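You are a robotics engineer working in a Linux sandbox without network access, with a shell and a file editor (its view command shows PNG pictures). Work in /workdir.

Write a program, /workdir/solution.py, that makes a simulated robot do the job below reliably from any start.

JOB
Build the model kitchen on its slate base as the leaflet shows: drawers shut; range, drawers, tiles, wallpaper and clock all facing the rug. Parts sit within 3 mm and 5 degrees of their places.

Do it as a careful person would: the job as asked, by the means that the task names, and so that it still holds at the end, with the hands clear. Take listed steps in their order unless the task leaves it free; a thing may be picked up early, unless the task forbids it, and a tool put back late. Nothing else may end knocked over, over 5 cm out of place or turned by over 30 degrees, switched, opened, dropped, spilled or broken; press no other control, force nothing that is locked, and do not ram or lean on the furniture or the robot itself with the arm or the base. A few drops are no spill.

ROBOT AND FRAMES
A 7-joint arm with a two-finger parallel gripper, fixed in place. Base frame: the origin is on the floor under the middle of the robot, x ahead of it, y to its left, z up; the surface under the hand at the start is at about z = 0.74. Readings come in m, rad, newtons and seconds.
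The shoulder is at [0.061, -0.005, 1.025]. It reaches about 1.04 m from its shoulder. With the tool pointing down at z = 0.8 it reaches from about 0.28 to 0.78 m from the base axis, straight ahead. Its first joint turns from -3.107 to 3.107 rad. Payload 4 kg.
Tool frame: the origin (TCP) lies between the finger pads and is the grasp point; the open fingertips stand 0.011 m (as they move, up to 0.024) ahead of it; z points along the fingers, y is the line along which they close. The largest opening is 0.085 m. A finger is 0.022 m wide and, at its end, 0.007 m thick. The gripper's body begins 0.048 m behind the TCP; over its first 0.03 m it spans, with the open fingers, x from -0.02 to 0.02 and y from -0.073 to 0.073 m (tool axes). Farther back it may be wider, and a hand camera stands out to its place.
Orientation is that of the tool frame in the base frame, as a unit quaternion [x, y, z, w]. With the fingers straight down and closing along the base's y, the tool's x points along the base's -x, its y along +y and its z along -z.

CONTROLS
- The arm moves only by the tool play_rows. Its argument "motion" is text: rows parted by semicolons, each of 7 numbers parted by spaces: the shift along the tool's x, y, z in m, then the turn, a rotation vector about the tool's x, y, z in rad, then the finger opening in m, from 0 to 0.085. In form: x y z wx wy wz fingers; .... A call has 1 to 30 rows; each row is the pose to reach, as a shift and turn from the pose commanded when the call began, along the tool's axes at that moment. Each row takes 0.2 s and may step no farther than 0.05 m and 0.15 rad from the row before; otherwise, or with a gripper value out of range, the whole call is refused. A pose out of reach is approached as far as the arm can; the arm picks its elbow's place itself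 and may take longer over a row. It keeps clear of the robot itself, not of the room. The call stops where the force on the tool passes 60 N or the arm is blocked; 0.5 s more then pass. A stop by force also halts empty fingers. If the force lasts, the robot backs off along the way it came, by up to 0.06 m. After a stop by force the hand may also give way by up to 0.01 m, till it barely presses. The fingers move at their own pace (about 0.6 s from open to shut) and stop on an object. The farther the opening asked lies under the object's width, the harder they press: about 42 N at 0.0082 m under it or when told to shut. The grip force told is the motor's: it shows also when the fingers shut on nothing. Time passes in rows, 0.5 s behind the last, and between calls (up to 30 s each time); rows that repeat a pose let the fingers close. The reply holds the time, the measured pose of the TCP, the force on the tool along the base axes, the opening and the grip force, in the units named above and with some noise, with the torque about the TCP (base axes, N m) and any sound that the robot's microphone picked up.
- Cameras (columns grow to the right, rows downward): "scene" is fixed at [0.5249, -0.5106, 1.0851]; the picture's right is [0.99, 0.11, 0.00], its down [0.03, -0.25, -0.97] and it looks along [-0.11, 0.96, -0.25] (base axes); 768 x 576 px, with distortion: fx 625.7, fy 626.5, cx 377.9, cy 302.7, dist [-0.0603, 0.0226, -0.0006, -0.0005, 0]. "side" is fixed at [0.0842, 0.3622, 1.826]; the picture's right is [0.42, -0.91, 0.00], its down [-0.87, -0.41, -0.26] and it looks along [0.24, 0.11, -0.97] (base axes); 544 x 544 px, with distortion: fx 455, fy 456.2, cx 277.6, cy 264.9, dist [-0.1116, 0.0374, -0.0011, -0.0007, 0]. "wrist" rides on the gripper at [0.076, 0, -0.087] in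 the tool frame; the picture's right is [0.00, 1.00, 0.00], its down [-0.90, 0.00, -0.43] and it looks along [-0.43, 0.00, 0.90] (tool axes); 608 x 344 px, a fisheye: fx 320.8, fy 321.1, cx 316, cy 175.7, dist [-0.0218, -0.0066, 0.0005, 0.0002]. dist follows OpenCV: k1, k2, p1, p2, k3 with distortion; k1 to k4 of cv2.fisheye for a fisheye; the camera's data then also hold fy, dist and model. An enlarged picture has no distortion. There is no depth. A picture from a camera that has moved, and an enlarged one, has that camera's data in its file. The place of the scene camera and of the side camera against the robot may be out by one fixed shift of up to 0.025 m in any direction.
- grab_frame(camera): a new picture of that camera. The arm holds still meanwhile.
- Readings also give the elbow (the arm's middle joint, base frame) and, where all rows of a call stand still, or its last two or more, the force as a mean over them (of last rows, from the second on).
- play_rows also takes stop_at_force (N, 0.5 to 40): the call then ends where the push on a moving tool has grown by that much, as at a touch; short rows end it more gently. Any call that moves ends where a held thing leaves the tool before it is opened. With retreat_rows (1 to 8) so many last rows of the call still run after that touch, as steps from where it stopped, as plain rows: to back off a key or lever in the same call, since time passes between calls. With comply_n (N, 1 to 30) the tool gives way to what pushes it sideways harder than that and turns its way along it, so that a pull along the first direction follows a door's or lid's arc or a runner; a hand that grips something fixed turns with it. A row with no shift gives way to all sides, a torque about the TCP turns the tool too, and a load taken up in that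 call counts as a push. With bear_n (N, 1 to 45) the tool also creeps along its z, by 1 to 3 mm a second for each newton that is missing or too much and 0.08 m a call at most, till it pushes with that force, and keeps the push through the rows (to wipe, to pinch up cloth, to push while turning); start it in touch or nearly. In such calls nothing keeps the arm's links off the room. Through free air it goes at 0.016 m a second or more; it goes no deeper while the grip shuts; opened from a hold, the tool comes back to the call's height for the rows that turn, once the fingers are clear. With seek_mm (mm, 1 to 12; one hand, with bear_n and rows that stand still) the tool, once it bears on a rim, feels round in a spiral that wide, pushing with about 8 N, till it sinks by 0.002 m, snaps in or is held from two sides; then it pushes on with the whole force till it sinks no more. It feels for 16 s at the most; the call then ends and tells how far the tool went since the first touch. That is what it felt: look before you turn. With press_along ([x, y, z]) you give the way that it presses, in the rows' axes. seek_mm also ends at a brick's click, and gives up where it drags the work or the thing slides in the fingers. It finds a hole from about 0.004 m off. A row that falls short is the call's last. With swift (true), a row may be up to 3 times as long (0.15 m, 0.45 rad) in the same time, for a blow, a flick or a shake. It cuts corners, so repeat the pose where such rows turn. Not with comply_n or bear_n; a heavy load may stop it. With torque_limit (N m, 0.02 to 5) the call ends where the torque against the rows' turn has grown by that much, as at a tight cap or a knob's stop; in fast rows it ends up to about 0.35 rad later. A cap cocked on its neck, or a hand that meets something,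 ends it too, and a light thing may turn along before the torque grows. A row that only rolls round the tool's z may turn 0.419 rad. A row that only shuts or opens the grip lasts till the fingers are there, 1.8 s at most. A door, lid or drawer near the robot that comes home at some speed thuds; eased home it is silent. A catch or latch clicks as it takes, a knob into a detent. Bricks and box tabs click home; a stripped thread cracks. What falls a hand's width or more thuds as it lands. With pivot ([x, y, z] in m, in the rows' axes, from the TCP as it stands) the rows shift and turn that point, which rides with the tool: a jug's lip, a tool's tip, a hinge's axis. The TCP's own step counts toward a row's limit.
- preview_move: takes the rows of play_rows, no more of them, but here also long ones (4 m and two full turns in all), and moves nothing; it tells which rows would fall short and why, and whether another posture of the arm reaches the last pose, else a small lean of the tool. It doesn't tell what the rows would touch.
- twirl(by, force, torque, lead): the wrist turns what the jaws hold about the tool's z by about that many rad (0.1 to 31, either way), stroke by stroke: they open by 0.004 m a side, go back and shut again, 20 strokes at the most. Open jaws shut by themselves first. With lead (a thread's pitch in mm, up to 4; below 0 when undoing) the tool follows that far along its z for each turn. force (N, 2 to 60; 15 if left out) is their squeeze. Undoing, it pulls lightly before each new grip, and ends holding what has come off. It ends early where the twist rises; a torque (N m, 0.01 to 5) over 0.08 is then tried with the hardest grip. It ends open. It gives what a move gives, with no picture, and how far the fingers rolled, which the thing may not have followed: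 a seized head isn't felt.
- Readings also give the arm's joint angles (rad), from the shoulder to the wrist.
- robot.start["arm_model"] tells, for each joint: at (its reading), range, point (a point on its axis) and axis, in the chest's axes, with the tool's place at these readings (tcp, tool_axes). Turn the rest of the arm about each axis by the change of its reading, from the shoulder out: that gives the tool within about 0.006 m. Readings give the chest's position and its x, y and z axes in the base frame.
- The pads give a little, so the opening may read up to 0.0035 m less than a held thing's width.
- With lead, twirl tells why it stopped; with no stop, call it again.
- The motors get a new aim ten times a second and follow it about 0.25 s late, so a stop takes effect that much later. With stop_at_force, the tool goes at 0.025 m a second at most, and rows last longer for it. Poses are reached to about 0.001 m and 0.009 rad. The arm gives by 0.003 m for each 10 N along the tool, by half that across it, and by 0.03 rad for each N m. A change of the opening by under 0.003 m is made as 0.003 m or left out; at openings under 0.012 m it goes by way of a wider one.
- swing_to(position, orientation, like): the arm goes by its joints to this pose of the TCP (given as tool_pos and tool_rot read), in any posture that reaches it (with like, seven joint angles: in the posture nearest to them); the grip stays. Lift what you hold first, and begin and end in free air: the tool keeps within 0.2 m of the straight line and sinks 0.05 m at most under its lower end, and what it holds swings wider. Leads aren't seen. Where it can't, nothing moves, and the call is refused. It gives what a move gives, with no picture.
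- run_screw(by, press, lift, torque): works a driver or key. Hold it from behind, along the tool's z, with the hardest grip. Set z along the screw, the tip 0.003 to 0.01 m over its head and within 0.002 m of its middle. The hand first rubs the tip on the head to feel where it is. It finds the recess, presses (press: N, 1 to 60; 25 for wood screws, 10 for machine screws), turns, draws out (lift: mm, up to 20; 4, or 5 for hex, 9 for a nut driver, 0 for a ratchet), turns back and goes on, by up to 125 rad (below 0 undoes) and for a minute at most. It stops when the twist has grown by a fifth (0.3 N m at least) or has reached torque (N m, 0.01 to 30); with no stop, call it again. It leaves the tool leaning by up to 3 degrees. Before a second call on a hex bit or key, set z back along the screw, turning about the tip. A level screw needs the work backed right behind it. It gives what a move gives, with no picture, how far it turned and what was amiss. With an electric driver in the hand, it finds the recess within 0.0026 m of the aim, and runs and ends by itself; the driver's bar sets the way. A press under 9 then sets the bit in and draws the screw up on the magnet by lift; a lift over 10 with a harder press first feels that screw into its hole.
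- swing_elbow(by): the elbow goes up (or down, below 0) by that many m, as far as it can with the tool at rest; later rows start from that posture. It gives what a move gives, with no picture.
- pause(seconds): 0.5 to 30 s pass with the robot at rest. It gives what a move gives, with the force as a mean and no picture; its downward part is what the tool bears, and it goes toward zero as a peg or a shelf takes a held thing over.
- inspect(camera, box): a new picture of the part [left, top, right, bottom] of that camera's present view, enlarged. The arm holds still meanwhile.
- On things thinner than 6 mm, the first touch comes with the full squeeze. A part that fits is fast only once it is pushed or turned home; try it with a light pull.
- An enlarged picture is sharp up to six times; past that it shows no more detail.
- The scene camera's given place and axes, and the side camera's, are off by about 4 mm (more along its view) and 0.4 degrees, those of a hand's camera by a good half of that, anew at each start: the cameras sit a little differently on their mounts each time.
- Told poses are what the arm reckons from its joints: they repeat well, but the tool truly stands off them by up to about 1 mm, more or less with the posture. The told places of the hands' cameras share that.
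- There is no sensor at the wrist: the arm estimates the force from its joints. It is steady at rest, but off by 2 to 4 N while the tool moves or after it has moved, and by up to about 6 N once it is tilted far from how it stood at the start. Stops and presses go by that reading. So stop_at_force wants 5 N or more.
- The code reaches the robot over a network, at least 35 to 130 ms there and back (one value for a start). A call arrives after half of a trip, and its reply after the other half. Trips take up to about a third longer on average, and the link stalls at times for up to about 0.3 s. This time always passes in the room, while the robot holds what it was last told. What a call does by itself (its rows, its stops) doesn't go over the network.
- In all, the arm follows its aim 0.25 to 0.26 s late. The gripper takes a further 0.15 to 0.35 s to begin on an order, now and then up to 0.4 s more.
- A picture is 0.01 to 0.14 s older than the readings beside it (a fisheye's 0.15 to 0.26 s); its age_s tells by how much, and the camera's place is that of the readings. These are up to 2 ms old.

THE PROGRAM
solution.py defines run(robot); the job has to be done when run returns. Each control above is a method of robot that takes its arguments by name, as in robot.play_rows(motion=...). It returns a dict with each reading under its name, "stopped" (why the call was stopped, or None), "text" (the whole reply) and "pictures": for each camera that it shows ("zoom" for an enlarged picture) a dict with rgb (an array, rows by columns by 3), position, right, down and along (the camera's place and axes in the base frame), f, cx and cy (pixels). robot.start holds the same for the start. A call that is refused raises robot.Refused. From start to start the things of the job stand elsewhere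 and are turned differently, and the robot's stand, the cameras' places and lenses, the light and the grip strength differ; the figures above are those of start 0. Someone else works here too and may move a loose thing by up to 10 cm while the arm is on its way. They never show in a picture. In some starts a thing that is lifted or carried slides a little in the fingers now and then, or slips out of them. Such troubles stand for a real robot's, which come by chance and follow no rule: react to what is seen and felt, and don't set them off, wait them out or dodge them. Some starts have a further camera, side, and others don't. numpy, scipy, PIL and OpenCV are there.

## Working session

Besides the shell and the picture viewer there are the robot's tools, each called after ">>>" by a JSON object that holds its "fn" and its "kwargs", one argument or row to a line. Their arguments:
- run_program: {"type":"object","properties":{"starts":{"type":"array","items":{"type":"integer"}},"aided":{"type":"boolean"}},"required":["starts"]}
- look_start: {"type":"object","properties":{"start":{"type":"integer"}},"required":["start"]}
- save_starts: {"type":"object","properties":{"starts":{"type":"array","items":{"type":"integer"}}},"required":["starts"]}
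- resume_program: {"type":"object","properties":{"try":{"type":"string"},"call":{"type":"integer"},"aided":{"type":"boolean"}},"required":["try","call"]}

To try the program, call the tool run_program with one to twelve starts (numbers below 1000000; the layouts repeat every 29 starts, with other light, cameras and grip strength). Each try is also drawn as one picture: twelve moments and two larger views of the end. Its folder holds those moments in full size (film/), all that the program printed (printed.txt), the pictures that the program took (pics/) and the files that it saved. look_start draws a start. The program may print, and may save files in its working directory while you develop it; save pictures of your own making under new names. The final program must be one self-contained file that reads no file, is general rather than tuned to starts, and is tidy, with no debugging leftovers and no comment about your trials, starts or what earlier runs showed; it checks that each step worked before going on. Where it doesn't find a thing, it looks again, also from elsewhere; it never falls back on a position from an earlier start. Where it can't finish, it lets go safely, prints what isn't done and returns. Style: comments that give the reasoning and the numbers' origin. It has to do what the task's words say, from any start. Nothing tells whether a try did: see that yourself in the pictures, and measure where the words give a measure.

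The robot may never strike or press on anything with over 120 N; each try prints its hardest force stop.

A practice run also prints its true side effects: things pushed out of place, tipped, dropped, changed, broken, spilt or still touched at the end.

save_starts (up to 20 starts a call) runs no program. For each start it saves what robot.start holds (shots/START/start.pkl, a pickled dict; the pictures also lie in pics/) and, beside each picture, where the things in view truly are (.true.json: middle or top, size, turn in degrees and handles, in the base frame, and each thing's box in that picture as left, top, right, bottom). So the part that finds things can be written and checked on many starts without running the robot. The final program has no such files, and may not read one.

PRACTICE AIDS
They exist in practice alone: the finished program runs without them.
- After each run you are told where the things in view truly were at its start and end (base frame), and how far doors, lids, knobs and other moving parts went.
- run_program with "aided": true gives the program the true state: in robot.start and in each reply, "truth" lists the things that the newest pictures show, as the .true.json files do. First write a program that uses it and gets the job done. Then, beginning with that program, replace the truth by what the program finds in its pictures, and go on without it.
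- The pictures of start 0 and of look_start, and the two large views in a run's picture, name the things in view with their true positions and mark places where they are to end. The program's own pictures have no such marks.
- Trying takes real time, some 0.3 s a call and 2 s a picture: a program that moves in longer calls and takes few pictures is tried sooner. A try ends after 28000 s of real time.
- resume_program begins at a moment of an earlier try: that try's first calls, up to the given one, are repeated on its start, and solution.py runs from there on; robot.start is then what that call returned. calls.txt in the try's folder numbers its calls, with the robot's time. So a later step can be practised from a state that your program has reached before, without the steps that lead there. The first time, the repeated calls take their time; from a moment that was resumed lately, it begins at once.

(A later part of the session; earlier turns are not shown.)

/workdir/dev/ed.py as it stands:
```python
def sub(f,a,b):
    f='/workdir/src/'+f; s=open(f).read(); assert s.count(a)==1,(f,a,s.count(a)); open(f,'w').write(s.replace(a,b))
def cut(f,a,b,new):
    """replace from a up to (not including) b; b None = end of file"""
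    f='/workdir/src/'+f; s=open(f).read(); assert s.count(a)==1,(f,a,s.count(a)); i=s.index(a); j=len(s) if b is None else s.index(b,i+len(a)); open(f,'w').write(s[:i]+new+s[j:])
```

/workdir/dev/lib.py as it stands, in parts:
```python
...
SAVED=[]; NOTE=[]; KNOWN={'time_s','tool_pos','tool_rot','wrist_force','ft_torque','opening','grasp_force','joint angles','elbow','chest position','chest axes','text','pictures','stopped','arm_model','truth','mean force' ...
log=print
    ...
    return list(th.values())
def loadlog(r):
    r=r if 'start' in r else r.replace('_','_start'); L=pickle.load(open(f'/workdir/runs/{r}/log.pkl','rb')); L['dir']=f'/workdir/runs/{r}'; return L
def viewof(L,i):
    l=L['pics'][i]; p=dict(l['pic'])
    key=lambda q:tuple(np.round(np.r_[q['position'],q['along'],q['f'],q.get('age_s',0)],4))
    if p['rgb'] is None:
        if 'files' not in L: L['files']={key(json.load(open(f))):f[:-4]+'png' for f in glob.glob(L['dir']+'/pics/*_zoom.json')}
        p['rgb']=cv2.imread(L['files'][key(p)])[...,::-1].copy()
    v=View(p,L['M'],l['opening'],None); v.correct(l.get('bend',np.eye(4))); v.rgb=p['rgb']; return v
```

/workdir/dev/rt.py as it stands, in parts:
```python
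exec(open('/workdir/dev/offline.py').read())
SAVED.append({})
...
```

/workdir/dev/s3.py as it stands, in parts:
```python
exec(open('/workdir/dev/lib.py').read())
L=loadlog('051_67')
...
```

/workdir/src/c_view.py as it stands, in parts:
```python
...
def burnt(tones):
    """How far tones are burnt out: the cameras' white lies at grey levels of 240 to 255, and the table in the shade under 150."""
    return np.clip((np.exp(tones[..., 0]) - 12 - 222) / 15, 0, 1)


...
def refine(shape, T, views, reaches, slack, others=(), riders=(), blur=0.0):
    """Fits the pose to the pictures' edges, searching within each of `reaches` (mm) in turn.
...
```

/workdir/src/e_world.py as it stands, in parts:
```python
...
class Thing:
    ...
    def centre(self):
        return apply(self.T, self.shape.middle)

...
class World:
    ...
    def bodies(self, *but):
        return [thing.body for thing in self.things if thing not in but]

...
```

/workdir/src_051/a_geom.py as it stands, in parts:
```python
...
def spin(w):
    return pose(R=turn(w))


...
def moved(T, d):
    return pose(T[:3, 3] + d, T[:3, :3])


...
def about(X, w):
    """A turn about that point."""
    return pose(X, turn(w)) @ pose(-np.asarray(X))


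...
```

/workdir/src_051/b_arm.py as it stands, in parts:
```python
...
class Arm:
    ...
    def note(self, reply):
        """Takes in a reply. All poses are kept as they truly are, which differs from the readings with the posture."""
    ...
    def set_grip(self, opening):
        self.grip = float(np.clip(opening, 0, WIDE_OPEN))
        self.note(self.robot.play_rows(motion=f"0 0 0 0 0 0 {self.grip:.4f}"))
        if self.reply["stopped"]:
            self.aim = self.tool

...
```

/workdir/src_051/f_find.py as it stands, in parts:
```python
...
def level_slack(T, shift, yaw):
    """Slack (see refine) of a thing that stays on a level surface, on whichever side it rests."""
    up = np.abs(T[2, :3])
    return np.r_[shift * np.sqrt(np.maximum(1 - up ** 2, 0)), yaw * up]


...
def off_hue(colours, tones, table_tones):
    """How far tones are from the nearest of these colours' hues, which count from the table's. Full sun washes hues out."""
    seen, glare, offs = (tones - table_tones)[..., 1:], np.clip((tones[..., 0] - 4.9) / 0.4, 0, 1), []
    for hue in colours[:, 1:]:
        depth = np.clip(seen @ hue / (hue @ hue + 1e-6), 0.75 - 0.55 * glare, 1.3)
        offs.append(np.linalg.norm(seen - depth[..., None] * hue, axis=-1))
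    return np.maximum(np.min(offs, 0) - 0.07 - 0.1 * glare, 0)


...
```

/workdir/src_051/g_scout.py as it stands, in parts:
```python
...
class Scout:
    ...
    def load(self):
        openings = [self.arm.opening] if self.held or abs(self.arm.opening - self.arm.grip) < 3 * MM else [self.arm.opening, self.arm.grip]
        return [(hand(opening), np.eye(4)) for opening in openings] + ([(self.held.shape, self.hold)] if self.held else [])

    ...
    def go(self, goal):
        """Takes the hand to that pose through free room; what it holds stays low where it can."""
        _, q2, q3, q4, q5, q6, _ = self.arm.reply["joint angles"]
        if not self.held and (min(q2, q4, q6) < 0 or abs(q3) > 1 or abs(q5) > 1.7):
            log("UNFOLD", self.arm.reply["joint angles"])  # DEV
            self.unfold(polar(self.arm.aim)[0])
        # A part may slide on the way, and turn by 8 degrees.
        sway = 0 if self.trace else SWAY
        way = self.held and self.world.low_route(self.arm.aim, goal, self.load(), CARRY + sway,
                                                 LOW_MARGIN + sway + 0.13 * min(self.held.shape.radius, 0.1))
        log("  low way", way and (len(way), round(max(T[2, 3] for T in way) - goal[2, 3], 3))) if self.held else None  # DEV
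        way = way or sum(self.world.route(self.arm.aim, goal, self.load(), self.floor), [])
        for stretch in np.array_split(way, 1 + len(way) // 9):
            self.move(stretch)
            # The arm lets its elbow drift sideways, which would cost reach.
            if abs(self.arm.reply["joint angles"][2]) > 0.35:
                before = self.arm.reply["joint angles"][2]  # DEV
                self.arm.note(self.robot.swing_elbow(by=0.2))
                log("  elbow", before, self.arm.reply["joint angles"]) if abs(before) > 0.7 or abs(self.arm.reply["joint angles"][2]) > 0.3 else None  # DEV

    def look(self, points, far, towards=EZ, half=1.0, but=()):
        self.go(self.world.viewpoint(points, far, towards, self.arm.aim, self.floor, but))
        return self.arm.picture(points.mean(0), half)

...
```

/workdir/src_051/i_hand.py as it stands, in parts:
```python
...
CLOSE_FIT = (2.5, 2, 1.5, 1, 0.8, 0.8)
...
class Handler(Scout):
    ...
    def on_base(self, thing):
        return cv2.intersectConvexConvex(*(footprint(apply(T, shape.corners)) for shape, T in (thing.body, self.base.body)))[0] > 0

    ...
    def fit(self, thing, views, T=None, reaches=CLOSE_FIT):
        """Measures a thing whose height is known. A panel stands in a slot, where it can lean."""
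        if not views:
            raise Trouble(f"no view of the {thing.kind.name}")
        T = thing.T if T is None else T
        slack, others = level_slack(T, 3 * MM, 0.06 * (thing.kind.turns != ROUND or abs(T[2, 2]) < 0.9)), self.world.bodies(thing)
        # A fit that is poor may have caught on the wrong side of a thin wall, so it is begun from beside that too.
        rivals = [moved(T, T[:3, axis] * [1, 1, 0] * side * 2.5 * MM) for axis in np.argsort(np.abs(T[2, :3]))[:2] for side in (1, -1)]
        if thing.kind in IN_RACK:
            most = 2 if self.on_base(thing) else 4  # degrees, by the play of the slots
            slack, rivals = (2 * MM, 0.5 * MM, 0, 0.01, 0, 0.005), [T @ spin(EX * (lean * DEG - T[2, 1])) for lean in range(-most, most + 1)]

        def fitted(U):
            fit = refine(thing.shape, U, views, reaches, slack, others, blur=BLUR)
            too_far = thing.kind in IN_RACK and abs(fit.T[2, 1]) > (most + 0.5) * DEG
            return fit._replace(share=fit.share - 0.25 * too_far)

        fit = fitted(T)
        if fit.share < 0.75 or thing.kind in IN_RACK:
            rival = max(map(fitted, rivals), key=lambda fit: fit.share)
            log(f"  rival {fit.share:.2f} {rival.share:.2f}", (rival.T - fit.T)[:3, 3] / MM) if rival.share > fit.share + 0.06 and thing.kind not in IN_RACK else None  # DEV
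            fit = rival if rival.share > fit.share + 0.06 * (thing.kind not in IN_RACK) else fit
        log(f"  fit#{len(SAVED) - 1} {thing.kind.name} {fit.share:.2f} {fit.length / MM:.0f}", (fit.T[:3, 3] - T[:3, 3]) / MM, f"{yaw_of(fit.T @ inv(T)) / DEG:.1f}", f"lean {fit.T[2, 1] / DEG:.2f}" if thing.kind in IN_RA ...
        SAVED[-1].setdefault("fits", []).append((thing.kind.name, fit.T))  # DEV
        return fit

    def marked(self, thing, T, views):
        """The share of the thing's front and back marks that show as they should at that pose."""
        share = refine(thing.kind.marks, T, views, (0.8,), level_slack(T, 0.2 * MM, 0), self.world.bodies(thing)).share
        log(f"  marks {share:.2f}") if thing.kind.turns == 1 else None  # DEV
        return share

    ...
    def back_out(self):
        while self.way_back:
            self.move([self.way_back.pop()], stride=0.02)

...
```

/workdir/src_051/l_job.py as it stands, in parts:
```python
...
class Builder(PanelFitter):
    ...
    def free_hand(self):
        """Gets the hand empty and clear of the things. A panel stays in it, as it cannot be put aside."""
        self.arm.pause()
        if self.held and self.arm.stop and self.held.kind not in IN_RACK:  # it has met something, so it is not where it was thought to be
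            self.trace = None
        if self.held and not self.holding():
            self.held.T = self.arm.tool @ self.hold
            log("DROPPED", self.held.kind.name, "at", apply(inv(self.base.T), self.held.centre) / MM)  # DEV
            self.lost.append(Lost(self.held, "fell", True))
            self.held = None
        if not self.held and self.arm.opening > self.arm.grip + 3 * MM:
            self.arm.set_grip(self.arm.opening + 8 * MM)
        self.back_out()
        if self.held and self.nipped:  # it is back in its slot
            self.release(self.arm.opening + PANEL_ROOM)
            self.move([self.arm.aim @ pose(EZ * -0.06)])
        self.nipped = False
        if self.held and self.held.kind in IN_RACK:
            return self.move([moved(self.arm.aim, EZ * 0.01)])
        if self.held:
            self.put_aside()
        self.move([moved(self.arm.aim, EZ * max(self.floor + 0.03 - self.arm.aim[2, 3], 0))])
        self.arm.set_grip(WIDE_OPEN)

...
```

```bash
cd /workdir && python3 - <<'E'
exec(open('/workdir/dev/ed.py').read())
cut('i_hand.py',"        # A fit that is poor may have caught on the wrong side of a thin wall","        log(f\"  fit#{len(SAVED) - 1}",'''        if thing.kind in IN_RACK:
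            fit = self.fit_lean(thing, views, T, reaches)
        else:
            fit = refine(thing.shape, T, views, reaches, slack, others, blur=BLUR)
            # A fit that is poor may have caught on the wrong side of thin walls, so it is begun again from all round.
            axes = T[:3, np.argsort(np.abs(T[2, :3]))[:2]] * [[1], [1], [0]]
            shifts = [axes @ sides * 2.5 * MM for sides in itertools.product((-1, 0, 1), repeat=2) if any(sides)]
            if fit.share < 0.75:
                rival = max((refine(thing.shape, moved(T, shift), views, reaches, slack, others, blur=BLUR) for shift in shifts), key=lambda fit: fit.share)
                log(f"  rival {fit.share:.2f} {rival.share:.2f}", (rival.T - fit.T)[:3, 3] / MM) if rival.share > fit.share + 0.06 else None  # DEV
                fit = rival if rival.share > fit.share + 0.06 else fit
''')
sub('i_hand.py','''    def marked(self, thing, T, views):''','''    def fit_lean(self, panel, views, T, reaches):
        """A panel stands in a slot, where it can lean."""
        most = 2 if self.on_base(panel) else 4  # degrees, by the play of the slots
        poses = [T] + [T @ spin(EX * (lean * DEG - T[2, 1])) for lean in range(-most, most + 1)]
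        fits = [refine(panel.shape, U, views, reaches, (2 * MM, 0.5 * MM, 0, 0.01, 0, 0.005), self.world.bodies(panel), blur=BLUR) for U in poses]
        return max((fit._replace(share=fit.share - 0.25 * (abs(fit.T[2, 1]) > (most + 0.5) * DEG)) for fit in fits), key=lambda fit: fit.share)

    def marked(self, thing, T, views):''')
sub('i_hand.py','''"""Measures a thing whose height is known. A panel stands in a slot, where it can lean."""''','''"""Measures a thing whose height is known."""''')
sub('f_find.py',"return np.maximum(np.min(offs, 0) - 0.07 - 0.1 * glare, 0)","return np.maximum(np.min(offs, 0) - 0.07 - 0.1 * glare, 0) * (1 - burnt(tones))")
E
sed -n 60,100p src/i_hand.py
bash dev/l.sh 051_start63 170 | awk -F'[][]' '$2>=1160 && $2<=1232'; echo; bash dev/l.sh 051_start66 170 | awk -F'[][]' '$2>=2335 && $2<=2440'; echo;  bash dev/l.sh 051_start61 170 | awk -F'[][]' '$2>=2290 && $2<=2420'; echo;  bash dev/l.sh 051_start64 170 | awk -F'[][]' '$2>=1055 && $2<=1085'
```

```text
    def fits_hand(self, poses, opening, *but):
        return all(joints(T) is not None for T in poses) and self.world.clearance([(hand(opening), T) for T in poses], 0.004, but) > 2.5 * MM

    def fit(self, thing, views, T=None, reaches=CLOSE_FIT):
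        """Measures a thing whose height is known."""
        if not views:
            raise Trouble(f"no view of the {thing.kind.name}")
        T = thing.T if T is None else T
        slack, others = level_slack(T, 3 * MM, 0.06 * (thing.kind.turns != ROUND or abs(T[2, 2]) < 0.9)), self.world.bodies(thing)
        if thing.kind in IN_RACK:
            fit = self.fit_lean(thing, views, T, reaches)
        else:
            fit = refine(thing.shape, T, views, reaches, slack, others, blur=BLUR)
            # A fit that is poor may have caught on the wrong side of thin walls, so it is begun again from all round.
            axes = T[:3, np.argsort(np.abs(T[2, :3]))[:2]] * [[1], [1], [0]]
            shifts = [axes @ sides * 2.5 * MM for sides in itertools.product((-1, 0, 1), repeat=2) if any(sides)]
            if fit.share < 0.75:
                rival = max((refine(thing.shape, moved(T, shift), views, reaches, slack, others, blur=BLUR) for shift in shifts), key=lambda fit: fit.share)
                log(f"  rival {fit.share:.2f} {rival.share:.2f}", (rival.T - fit.T)[:3, 3] / MM) if rival.share > fit.share + 0.06 else None  # DEV
                fit = rival if rival.share > fit.share + 0.06 else fit
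        log(f"  fit#{len(SAVED) - 1} {thing.kind.name} {fit.share:.2f} {fit.length / MM:.0f}", (fit.T[:3, 3] - T[:3, 3]) / MM, f"{yaw_of(fit.T @ inv(T)) / DEG:.1f}", f"lean {fit.T[2, 1] / DEG:.2f}" if thing.kind in IN_RACK else "")  # DEV
        SAVED[-1].setdefault("fits", []).append((thing.kind.name, fit.T))  # DEV
        return fit

    def fit_lean(self, panel, views, T, reaches):
        """A panel stands in a slot, where it can lean."""
        most = 2 if self.on_base(panel) else 4  # degrees, by the play of the slots
        poses = [T] + [T @ spin(EX * (lean * DEG - T[2, 1])) for lean in range(-most, most + 1)]
        fits = [refine(panel.shape, U, views, reaches, (2 * MM, 0.5 * MM, 0, 0.01, 0, 0.005), self.world.bodies(panel), blur=BLUR) for U in poses]
        return max((fit._replace(share=fit.share - 0.25 * (abs(fit.T[2, 1]) > (most + 0.5) * DEG)) for fit in fits), key=lambda fit: fit.share)

    def marked(self, thing, T, views):
        """The share of the thing's front and back marks that show as they should at that pose."""
        share = refine(thing.kind.marks, T, views, (0.8,), level_slack(T, 0.2 * MM, 0), self.world.bodies(thing)).share
        log(f"  marks {share:.2f}") if thing.kind.turns == 1 else None  # DEV
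        return share

    def study(self, thing):
        """Measures a loose thing and its neighbours from two sides, which also tells its front from its back."""
        shape, front = thing.shape, -thing.T[:3, 1] if thing.kind.turns == 1 else np.cross(EZ, unit(thing.centre - SHOULDER))
        self.arm.tag = "study"  # DEV
[1162]   fit#178 range 0.76 1258 [0.29 0.28 0.  ] 0.0 
[1162]   fit#178 range 0.62 1038 [ 0.05 -0.07  0.  ] 0.0 
[1162]   marks 0.84
[1162]   marks 0.35
[1162] stage range 2.09 [-0.46  0.41 -0.79] 24 [-0. -0.  1.] [0. 0. 1.]
[1175]   fit#179 range 0.74 490 [-0.67 -0.18  0.  ] 0.1 
[1175]   fit#179 range 0.74 490 [-0.67 -0.18  0.  ] 0.1 
[1177]   fit#180 range 0.81 531 [-0.21 -0.08  0.  ] -0.3 
[1177]   fit#180 range 0.76 1024 [-0.13 -0.09  0.  ] -0.2 
[1181]   fit#181 range 0.58 510 [0.17 0.41 0.  ] 0.4 
[1181]   fit#181 range 0.71 1530 [0.16 0.17 0.  ] 0.2 
[1183]   gripped 55.6 50.8 40.0 [-1.72 -4.04  5.91]
[1184]   turned 0.73 51.7
[1184]   low way None
[1217]   held#183 0.78
[1218]   short None [0.   0.01] [-1.8 -3.3  9.2]
[1219] STOP [1.019, 1.079, -0.11, 1.15, -0.686, 1.251, -0.96] [ 1.07  1.07  0.    1.16 -0.78  1.28 -0.91] [ 1.43  0.59  0.81  0.77 -0.06 -1.64] ((0.0045035534775844386), 
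[1219] TROUBLE the arm stopped (short of its aim)
[1222] let down range
[1222]   low way (4, (0.015))
[1228]   REPLY stopped in row 16 the force on the tool changed by as much as was asked; the commanded pose now lies on the row's line, as far along as the tool got
[1228]   short stopped in row 16: the force on the tool changed by as much as was asked; the commanded pose now lies on the row's line, as far along as the tool got [0.01
[1231] TROUBLE the range has been let down as it hung

[2356]   fit#343 rack 0.80 1643 [0.17 0.56 0.  ] -0.3 
[2356]   fit#343 wallpaper wall 0.89 1569 [-0.14  1.48 -0.08] 0.2 lean 0.38
[2356] plan wallpaper wall 1 0.016
[2356]   nip 1 21.0 20.0
[2372]   fit#344 rack 0.81 974 [-0.55 -0.2   0.  ] 0.2 
[2372]   fit#344 wallpaper wall 0.82 339 [ 0.88 -0.55 -0.  ] -0.1 lean 0.18
[2375]   fit#345 rack 0.79 1922 [ 0.12 -0.08  0.  ] 0.0 
[2375]   fit#345 wallpaper wall 0.78 679 [0.07 0.13 0.  ] -0.1 lean 0.16
[2380]   gripped 8.8 9.60926714815399 29.1 [-0.59 -1.23  0.34]
[2382]   REPLY stopped in row 5 the held thing left the tool; the commanded pose is now the measured one
[2382]   short stopped in row 5: the held thing left the tool; the commanded pose is now the measured one [0. 0.] [-0.8 -0.7 -1.1]
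[2383] STOP [1.344, 1.03, 0.539, 0.531, -0.424, 1.281, -1.658] [ 1.22  1.01  0.    0.53  0.08  1.25 -1.81] [ 1.19  0.78  0.97 -0.07 -0.36 -1.76] ((0.0006742448060234204),
[2383] TROUBLE the arm stopped (stopped in row 5: the held thing left the tool; the commanded pose is now the measured one)
[2384] DROPPED wallpaper wall at [-251.03  218.28   93.88]
[2386]   short None [0.01 0.01] [-1.4  0.7  5.3]
[2387] STOP [1.33, 1.059, 0.536, 0.485, -0.428, 1.286, -1.667] [ 1.22  1.04  0.    0.49  0.08  1.25 -1.8 ] [ 1.19  0.79  0.96 -0.07 -0.36 -1.76] ((0.005082091244748932), 
[2387] TROUBLE the arm stopped (short of its aim)
[2389]   short None [0.01 0.01] [-1.2  0.5  4.6]
[2390] STOP [1.328, 1.063, 0.536, 0.48, -0.429, 1.279, -1.665] [ 1.22  1.06  0.    0.47  0.08  1.25 -1.8 ] [ 1.19  0.79  0.96 -0.07 -0.36 -1.76] ((0.006912633231961013), 
[2390] TROUBLE the arm stopped (short of its aim)
[2396]   short None [0.01 0.01] [-0.3  0.4  0.5]
[2397] STOP [1.506, 0.918, 0.499, 0.637, -0.276, 1.384, -1.293] [ 1.37  0.89  0.    0.63  0.16  1.37 -1.45] [ 1.3   0.72  1.01 -0.14 -0.26 -1.37] ((0.005890931458366377),
[2397] look skipped: the arm stopped (short of its aim)
[2416] group rack [(0.46), (0.44), (0.31), (0.19)] 0.81 [0.98 0.87 0.  ]
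[2434]   fit#351 wallpaper wall 0.92 1571 [ 5.   -3.28 -0.  ] -0.0 lean 0.44

[2290]   touched [ 0.16 -0.99 -2.22] [ 0.01 -0.52  4.46]
[2296]   gripped 6.8 7.0 42.6 [2.16 1.93 2.76]
[2299]   panel#323 0.76 113 [0.5  0.15 0.  ] [ 0.35 -0.04  0.05] 6.8
[2299]   low way (33, (0.053))
[2311]   panel#324 0.93 113 [-0.   -0.09  0.  ] [-0.25 -0.05 -0.01] 6.8
[2314]   fit#325 base 0.86 254 [-0.42  0.07  0.  ] 0.0 
[2318]   touched [0.67 1.14 2.4 ] [0.25 0.5  9.  ]
[2320]   panel#326 0.98 114 [-0.5  -0.03  0.  ] [-0.17 -0.24  0.01] 6.8
[2324]   fit#327 base 0.62 931 [0.28 0.08 0.  ] -0.0 
[2326]   panel#328 0.98 115 [0.   0.01 0.  ] [ 0.16 -0.09 -0.01] 6.8
[2329]   corner [-3.49 -1.84 20.29] [ 0.3   1.41 -0.01]
[2331]   feel [ 0.  0. -0.] [-1.34 -0.72  3.69] [-1.04  0.27  8.07]
[2334]   feel [ 0.28  0.28 -0.  ] [ 0.09 -0.17  3.31] [0.28 0.83 7.28]
[2337]   feel [-0.28 -0.28  0.  ] [-0.22 -0.96  3.23] [0.02 0.45 6.99]
[2340]   feel [ 0.57  0.57 -0.  ] [-0.72  0.16  3.17] [-0.39  0.75  5.24]
[2342]   feel [-0.57 -0.57  0.  ] [-0.74 -2.11  3.25] [-0.27 -1.04  5.14]
[2345]   feel [ 0.92  0.92 -0.  ] [-0.73  0.44  2.95] [-0.32  0.15  5.97]
[2348]   feel [-0.92 -0.92  0.  ] [-0.79 -2.56  2.9 ] [ 1.5  -1.01  6.48]
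[2348] TROUBLE the wallpaper wall does not go into its place
[2353] === 19 wallpaper wall
[2353]   low way (4, (0.0))
[2356]   panel#329 0.98 116 [-0.  0.  0.] [-0.57 -0.47 -0.01] 6.8
[2358]   fit#330 base 0.88 276 [ 0.02 -0.14  0.  ] 0.0 
[2362]   touched [-0.35 -0.42 -0.38] [ 0.85 -0.47  6.1 ]
[2364]   panel#331 0.97 110 [ 0.   -0.01  0.  ] [ 0.06 -0.03 -0.01] 6.8
[2369]   fit#332 base 0.68 970 [0.15 0.12 0.  ] -0.1 
[2371]   panel#333 0.98 110 [-0.   -0.01  0.  ] [ 0.12 -0.05  0.01] 6.8
[2373]   corner [-3.   -0.4  20.44] [-0.01  1.26  0.03]
[2375]   feel [ 0.  0. -0.] [0.49 0.6  0.09] [1.45 0.41 0.08]
[2378]   ease 4 [-0.98  0.56  0.42] [-0.1   0.09  0.03] [ 1.55 -0.22 -0.47]
[2380]   ease 7 [-0.59  0.97 -0.27] [ 0.02 -0.07  0.03] [ 1.76 -0.49  0.01]
[2382]   ease 9 [-0.65  1.31 -0.16] [ 0.13 -0.09  0.03] [-0.05 -0.96  1.19]
[2385]   ease 18 [-0.57  1.4   0.63] [ 0.15 -0.04  0.03] [ 2.81 -0.08  1.65]
[2406]   fit#337 wallpaper wall 0.81 1842 [ 0.39  1.28 -0.02] 0.1 lean 0.39
[2406]   seated [-0.65  1.05 -0.8 ] 0.81
[2406]   slotted#337 0.87 1835 [-0.63  1.18 -0.02] [0.39 0.   0.08]
[2406] BUILT 19 wallpaper wall [-0.63  1.18 -0.02] 0.1
[2406] CHECKPOINT 19 1666

[1056]   fit#153 worktop 0.77 263 [ 0.14 -0.15  0.  ] -0.1 
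[1056]   fit#153 worktop 0.81 534 [ 0.06 -0.07  0.  ] -0.0 
[1058]   fit#154 worktop 0.76 261 [-0.1  -0.21  0.  ] -0.0 
[1058]   fit#154 worktop 0.79 795 [-0.03 -0.06  0.  ] -0.0 
[1059]   gripped 58.0 57.8 31.4 [-0.24 -1.28  2.35]
[1060]   fit#155 worktop 0.71 223 [-0.08 -0.11  0.  ] -0.0 
[1061]   low way (16, (0.0))
[1067]   held#156 0.60
[1070]   fit#157 carcass 0.94 128 [0.32 0.23 0.  ] 0.3 
[1071]   held#158 0.57
[1071] SLID 0.75 [-2.6  -0.05  6.62] [-0.02 -5.98  0.02]
[1074]   fit#159 carcass 0.91 248 [-0.02  0.14  0.  ] 0.0 
[1076]   held#160 0.75
[1077]   fit#161 carcass 0.90 353 [-0.04 -0.09  0.  ] -0.1 
[1079]   feel [0. 0. 0.] [ 0.7  -0.05 -0.5 ] [ 0.05 -1.97  1.16]
[1084]   fit#163 worktop 0.50 543 [2.61 2.74 0.  ] -0.6 
[1084] TROUBLE the worktop did not stay where it was put
```

```bash
cd /workdir && python3 - <<'E'
exec(open('/workdir/dev/ed.py').read())
cut('g_scout.py',"            # The arm lets its elbow drift sideways","    def look(self, points",'''            self.raise_elbow()

    def raise_elbow(self):
        """The arm lets its elbow drift sideways, which costs reach."""
        if abs(self.arm.reply["joint angles"][2]) > 0.35:
            self.arm.note(self.robot.swing_elbow(by=0.2))

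''')
sub('l_job.py',"""            self.arm.set_grip(self.arm.opening + 8 * MM)
        self.back_out()
""","""            self.arm.set_grip(self.arm.opening + 8 * MM)
        self.raise_elbow()
        self.back_out()
""")
sub('i_hand.py',"""        slack, others = level_slack(T, 3 * MM, 0.06 * (thing.kind.turns != ROUND or abs(T[2, 2]) < 0.9)), self.world.bodies(thing)
        if thing.kind in IN_RACK:
            fit = self.fit_lean(thing, views, T, reaches)
        else:
            fit = refine(thing.shape, T, views, reaches, slack, others, blur=BLUR)
            # A fit that is poor may have caught on the wrong side of thin walls, so it is begun again from all round.
            axes = T[:3, np.argsort(np.abs(T[2, :3]))[:2]] * [[1], [1], [0]]
            shifts = [axes @ sides * 2.5 * MM for sides in itertools.product((-1, 0, 1), repeat=2) if any(sides)]
            if fit.share < 0.75:
                rival = max((refine(thing.shape, moved(T, shift), views, reaches, slack, others, blur=BLUR) for shift in shifts), key=lambda fit: fit.share)
                log(f"  rival {fit.share:.2f} {rival.share:.2f}", (rival.T - fit.T)[:3, 3] / MM) if rival.share > fit.share + 0.06 else None  # DEV
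                fit = rival if rival.share > fit.share + 0.06 else fit
""","""        fit = (self.fit_lean if thing.kind in IN_RACK else self.fit_level)(thing, views, T, reaches)
""")
sub('i_hand.py','''    def fit_lean(self, panel''','''    def fit_level(self, thing, views, T, reaches):
        """A fit that is poor may have caught on the wrong side of thin walls, so it is then begun again from all round."""
        slack, others = level_slack(T, 3 * MM, 0.06 * (thing.kind.turns != ROUND or abs(T[2, 2]) < 0.9)), self.world.bodies(thing)
        fit = refine(thing.shape, T, views, reaches, slack, others, blur=BLUR)
        if fit.share > 0.75:
            return fit
        axes = T[:3, np.argsort(np.abs(T[2, :3]))[:2]] * [[1], [1], [0]]
        poses = [moved(T, axes @ sides * 2.5 * MM) for sides in itertools.product((-1, 0, 1), repeat=2) if any(sides)]
        rival = max((refine(thing.shape, U, views, reaches, slack, others, blur=BLUR) for U in poses), key=lambda fit: fit.share)
        log(f"  rival {fit.share:.2f} {rival.share:.2f}", (rival.T - fit.T)[:3, 3] / MM) if rival.share > fit.share + 0.06 else None  # DEV
        return rival if rival.share > fit.share + 0.06 else fit

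    def fit_lean(self, panel''')
E
cat > dev/s4.py <<'E'
exec(open('/workdir/dev/offline.py').read())
exec(open('/workdir/dev/lib.py').read().split("def loadlog")[0].split("\n")[0]) if 0 else None
import json,glob
src=open('/workdir/dev/lib.py').read(); exec(src[src.index('def loadlog'):])
b=load('051_start67/cp_2.pkl'); L=loadlog('051_67'); SAVED.append({})
V=[viewof(L,i) for i in (46,47)]
t=min(b.world.all(DRAWER),key=lambda t:np.linalg.norm(t.centre[:2]-[0.559,0.128]))
for T in (t.T,about(t.centre,EZ*np.pi)@t.T):
    t0=time.time(); f=b.fit(t,V,T,(4,3)+CLOSE_FIT); b.marked(t,f.T,V); print(time.time()-t0)
E
python3 dev/s4.py
```

```text
   rival 0.55 0.67 [-2.51 -1.73 -0.  ]
   fit#0 drawer 0.67 551 [-2.41 -1.92  0.  ] -0.2 
   marks 0.77
0.32481837272644043
   fit#0 drawer 0.46 602 [ 0.11 -0.18  0.  ] -0.0 
   marks 0.38
0.3075084686279297
```

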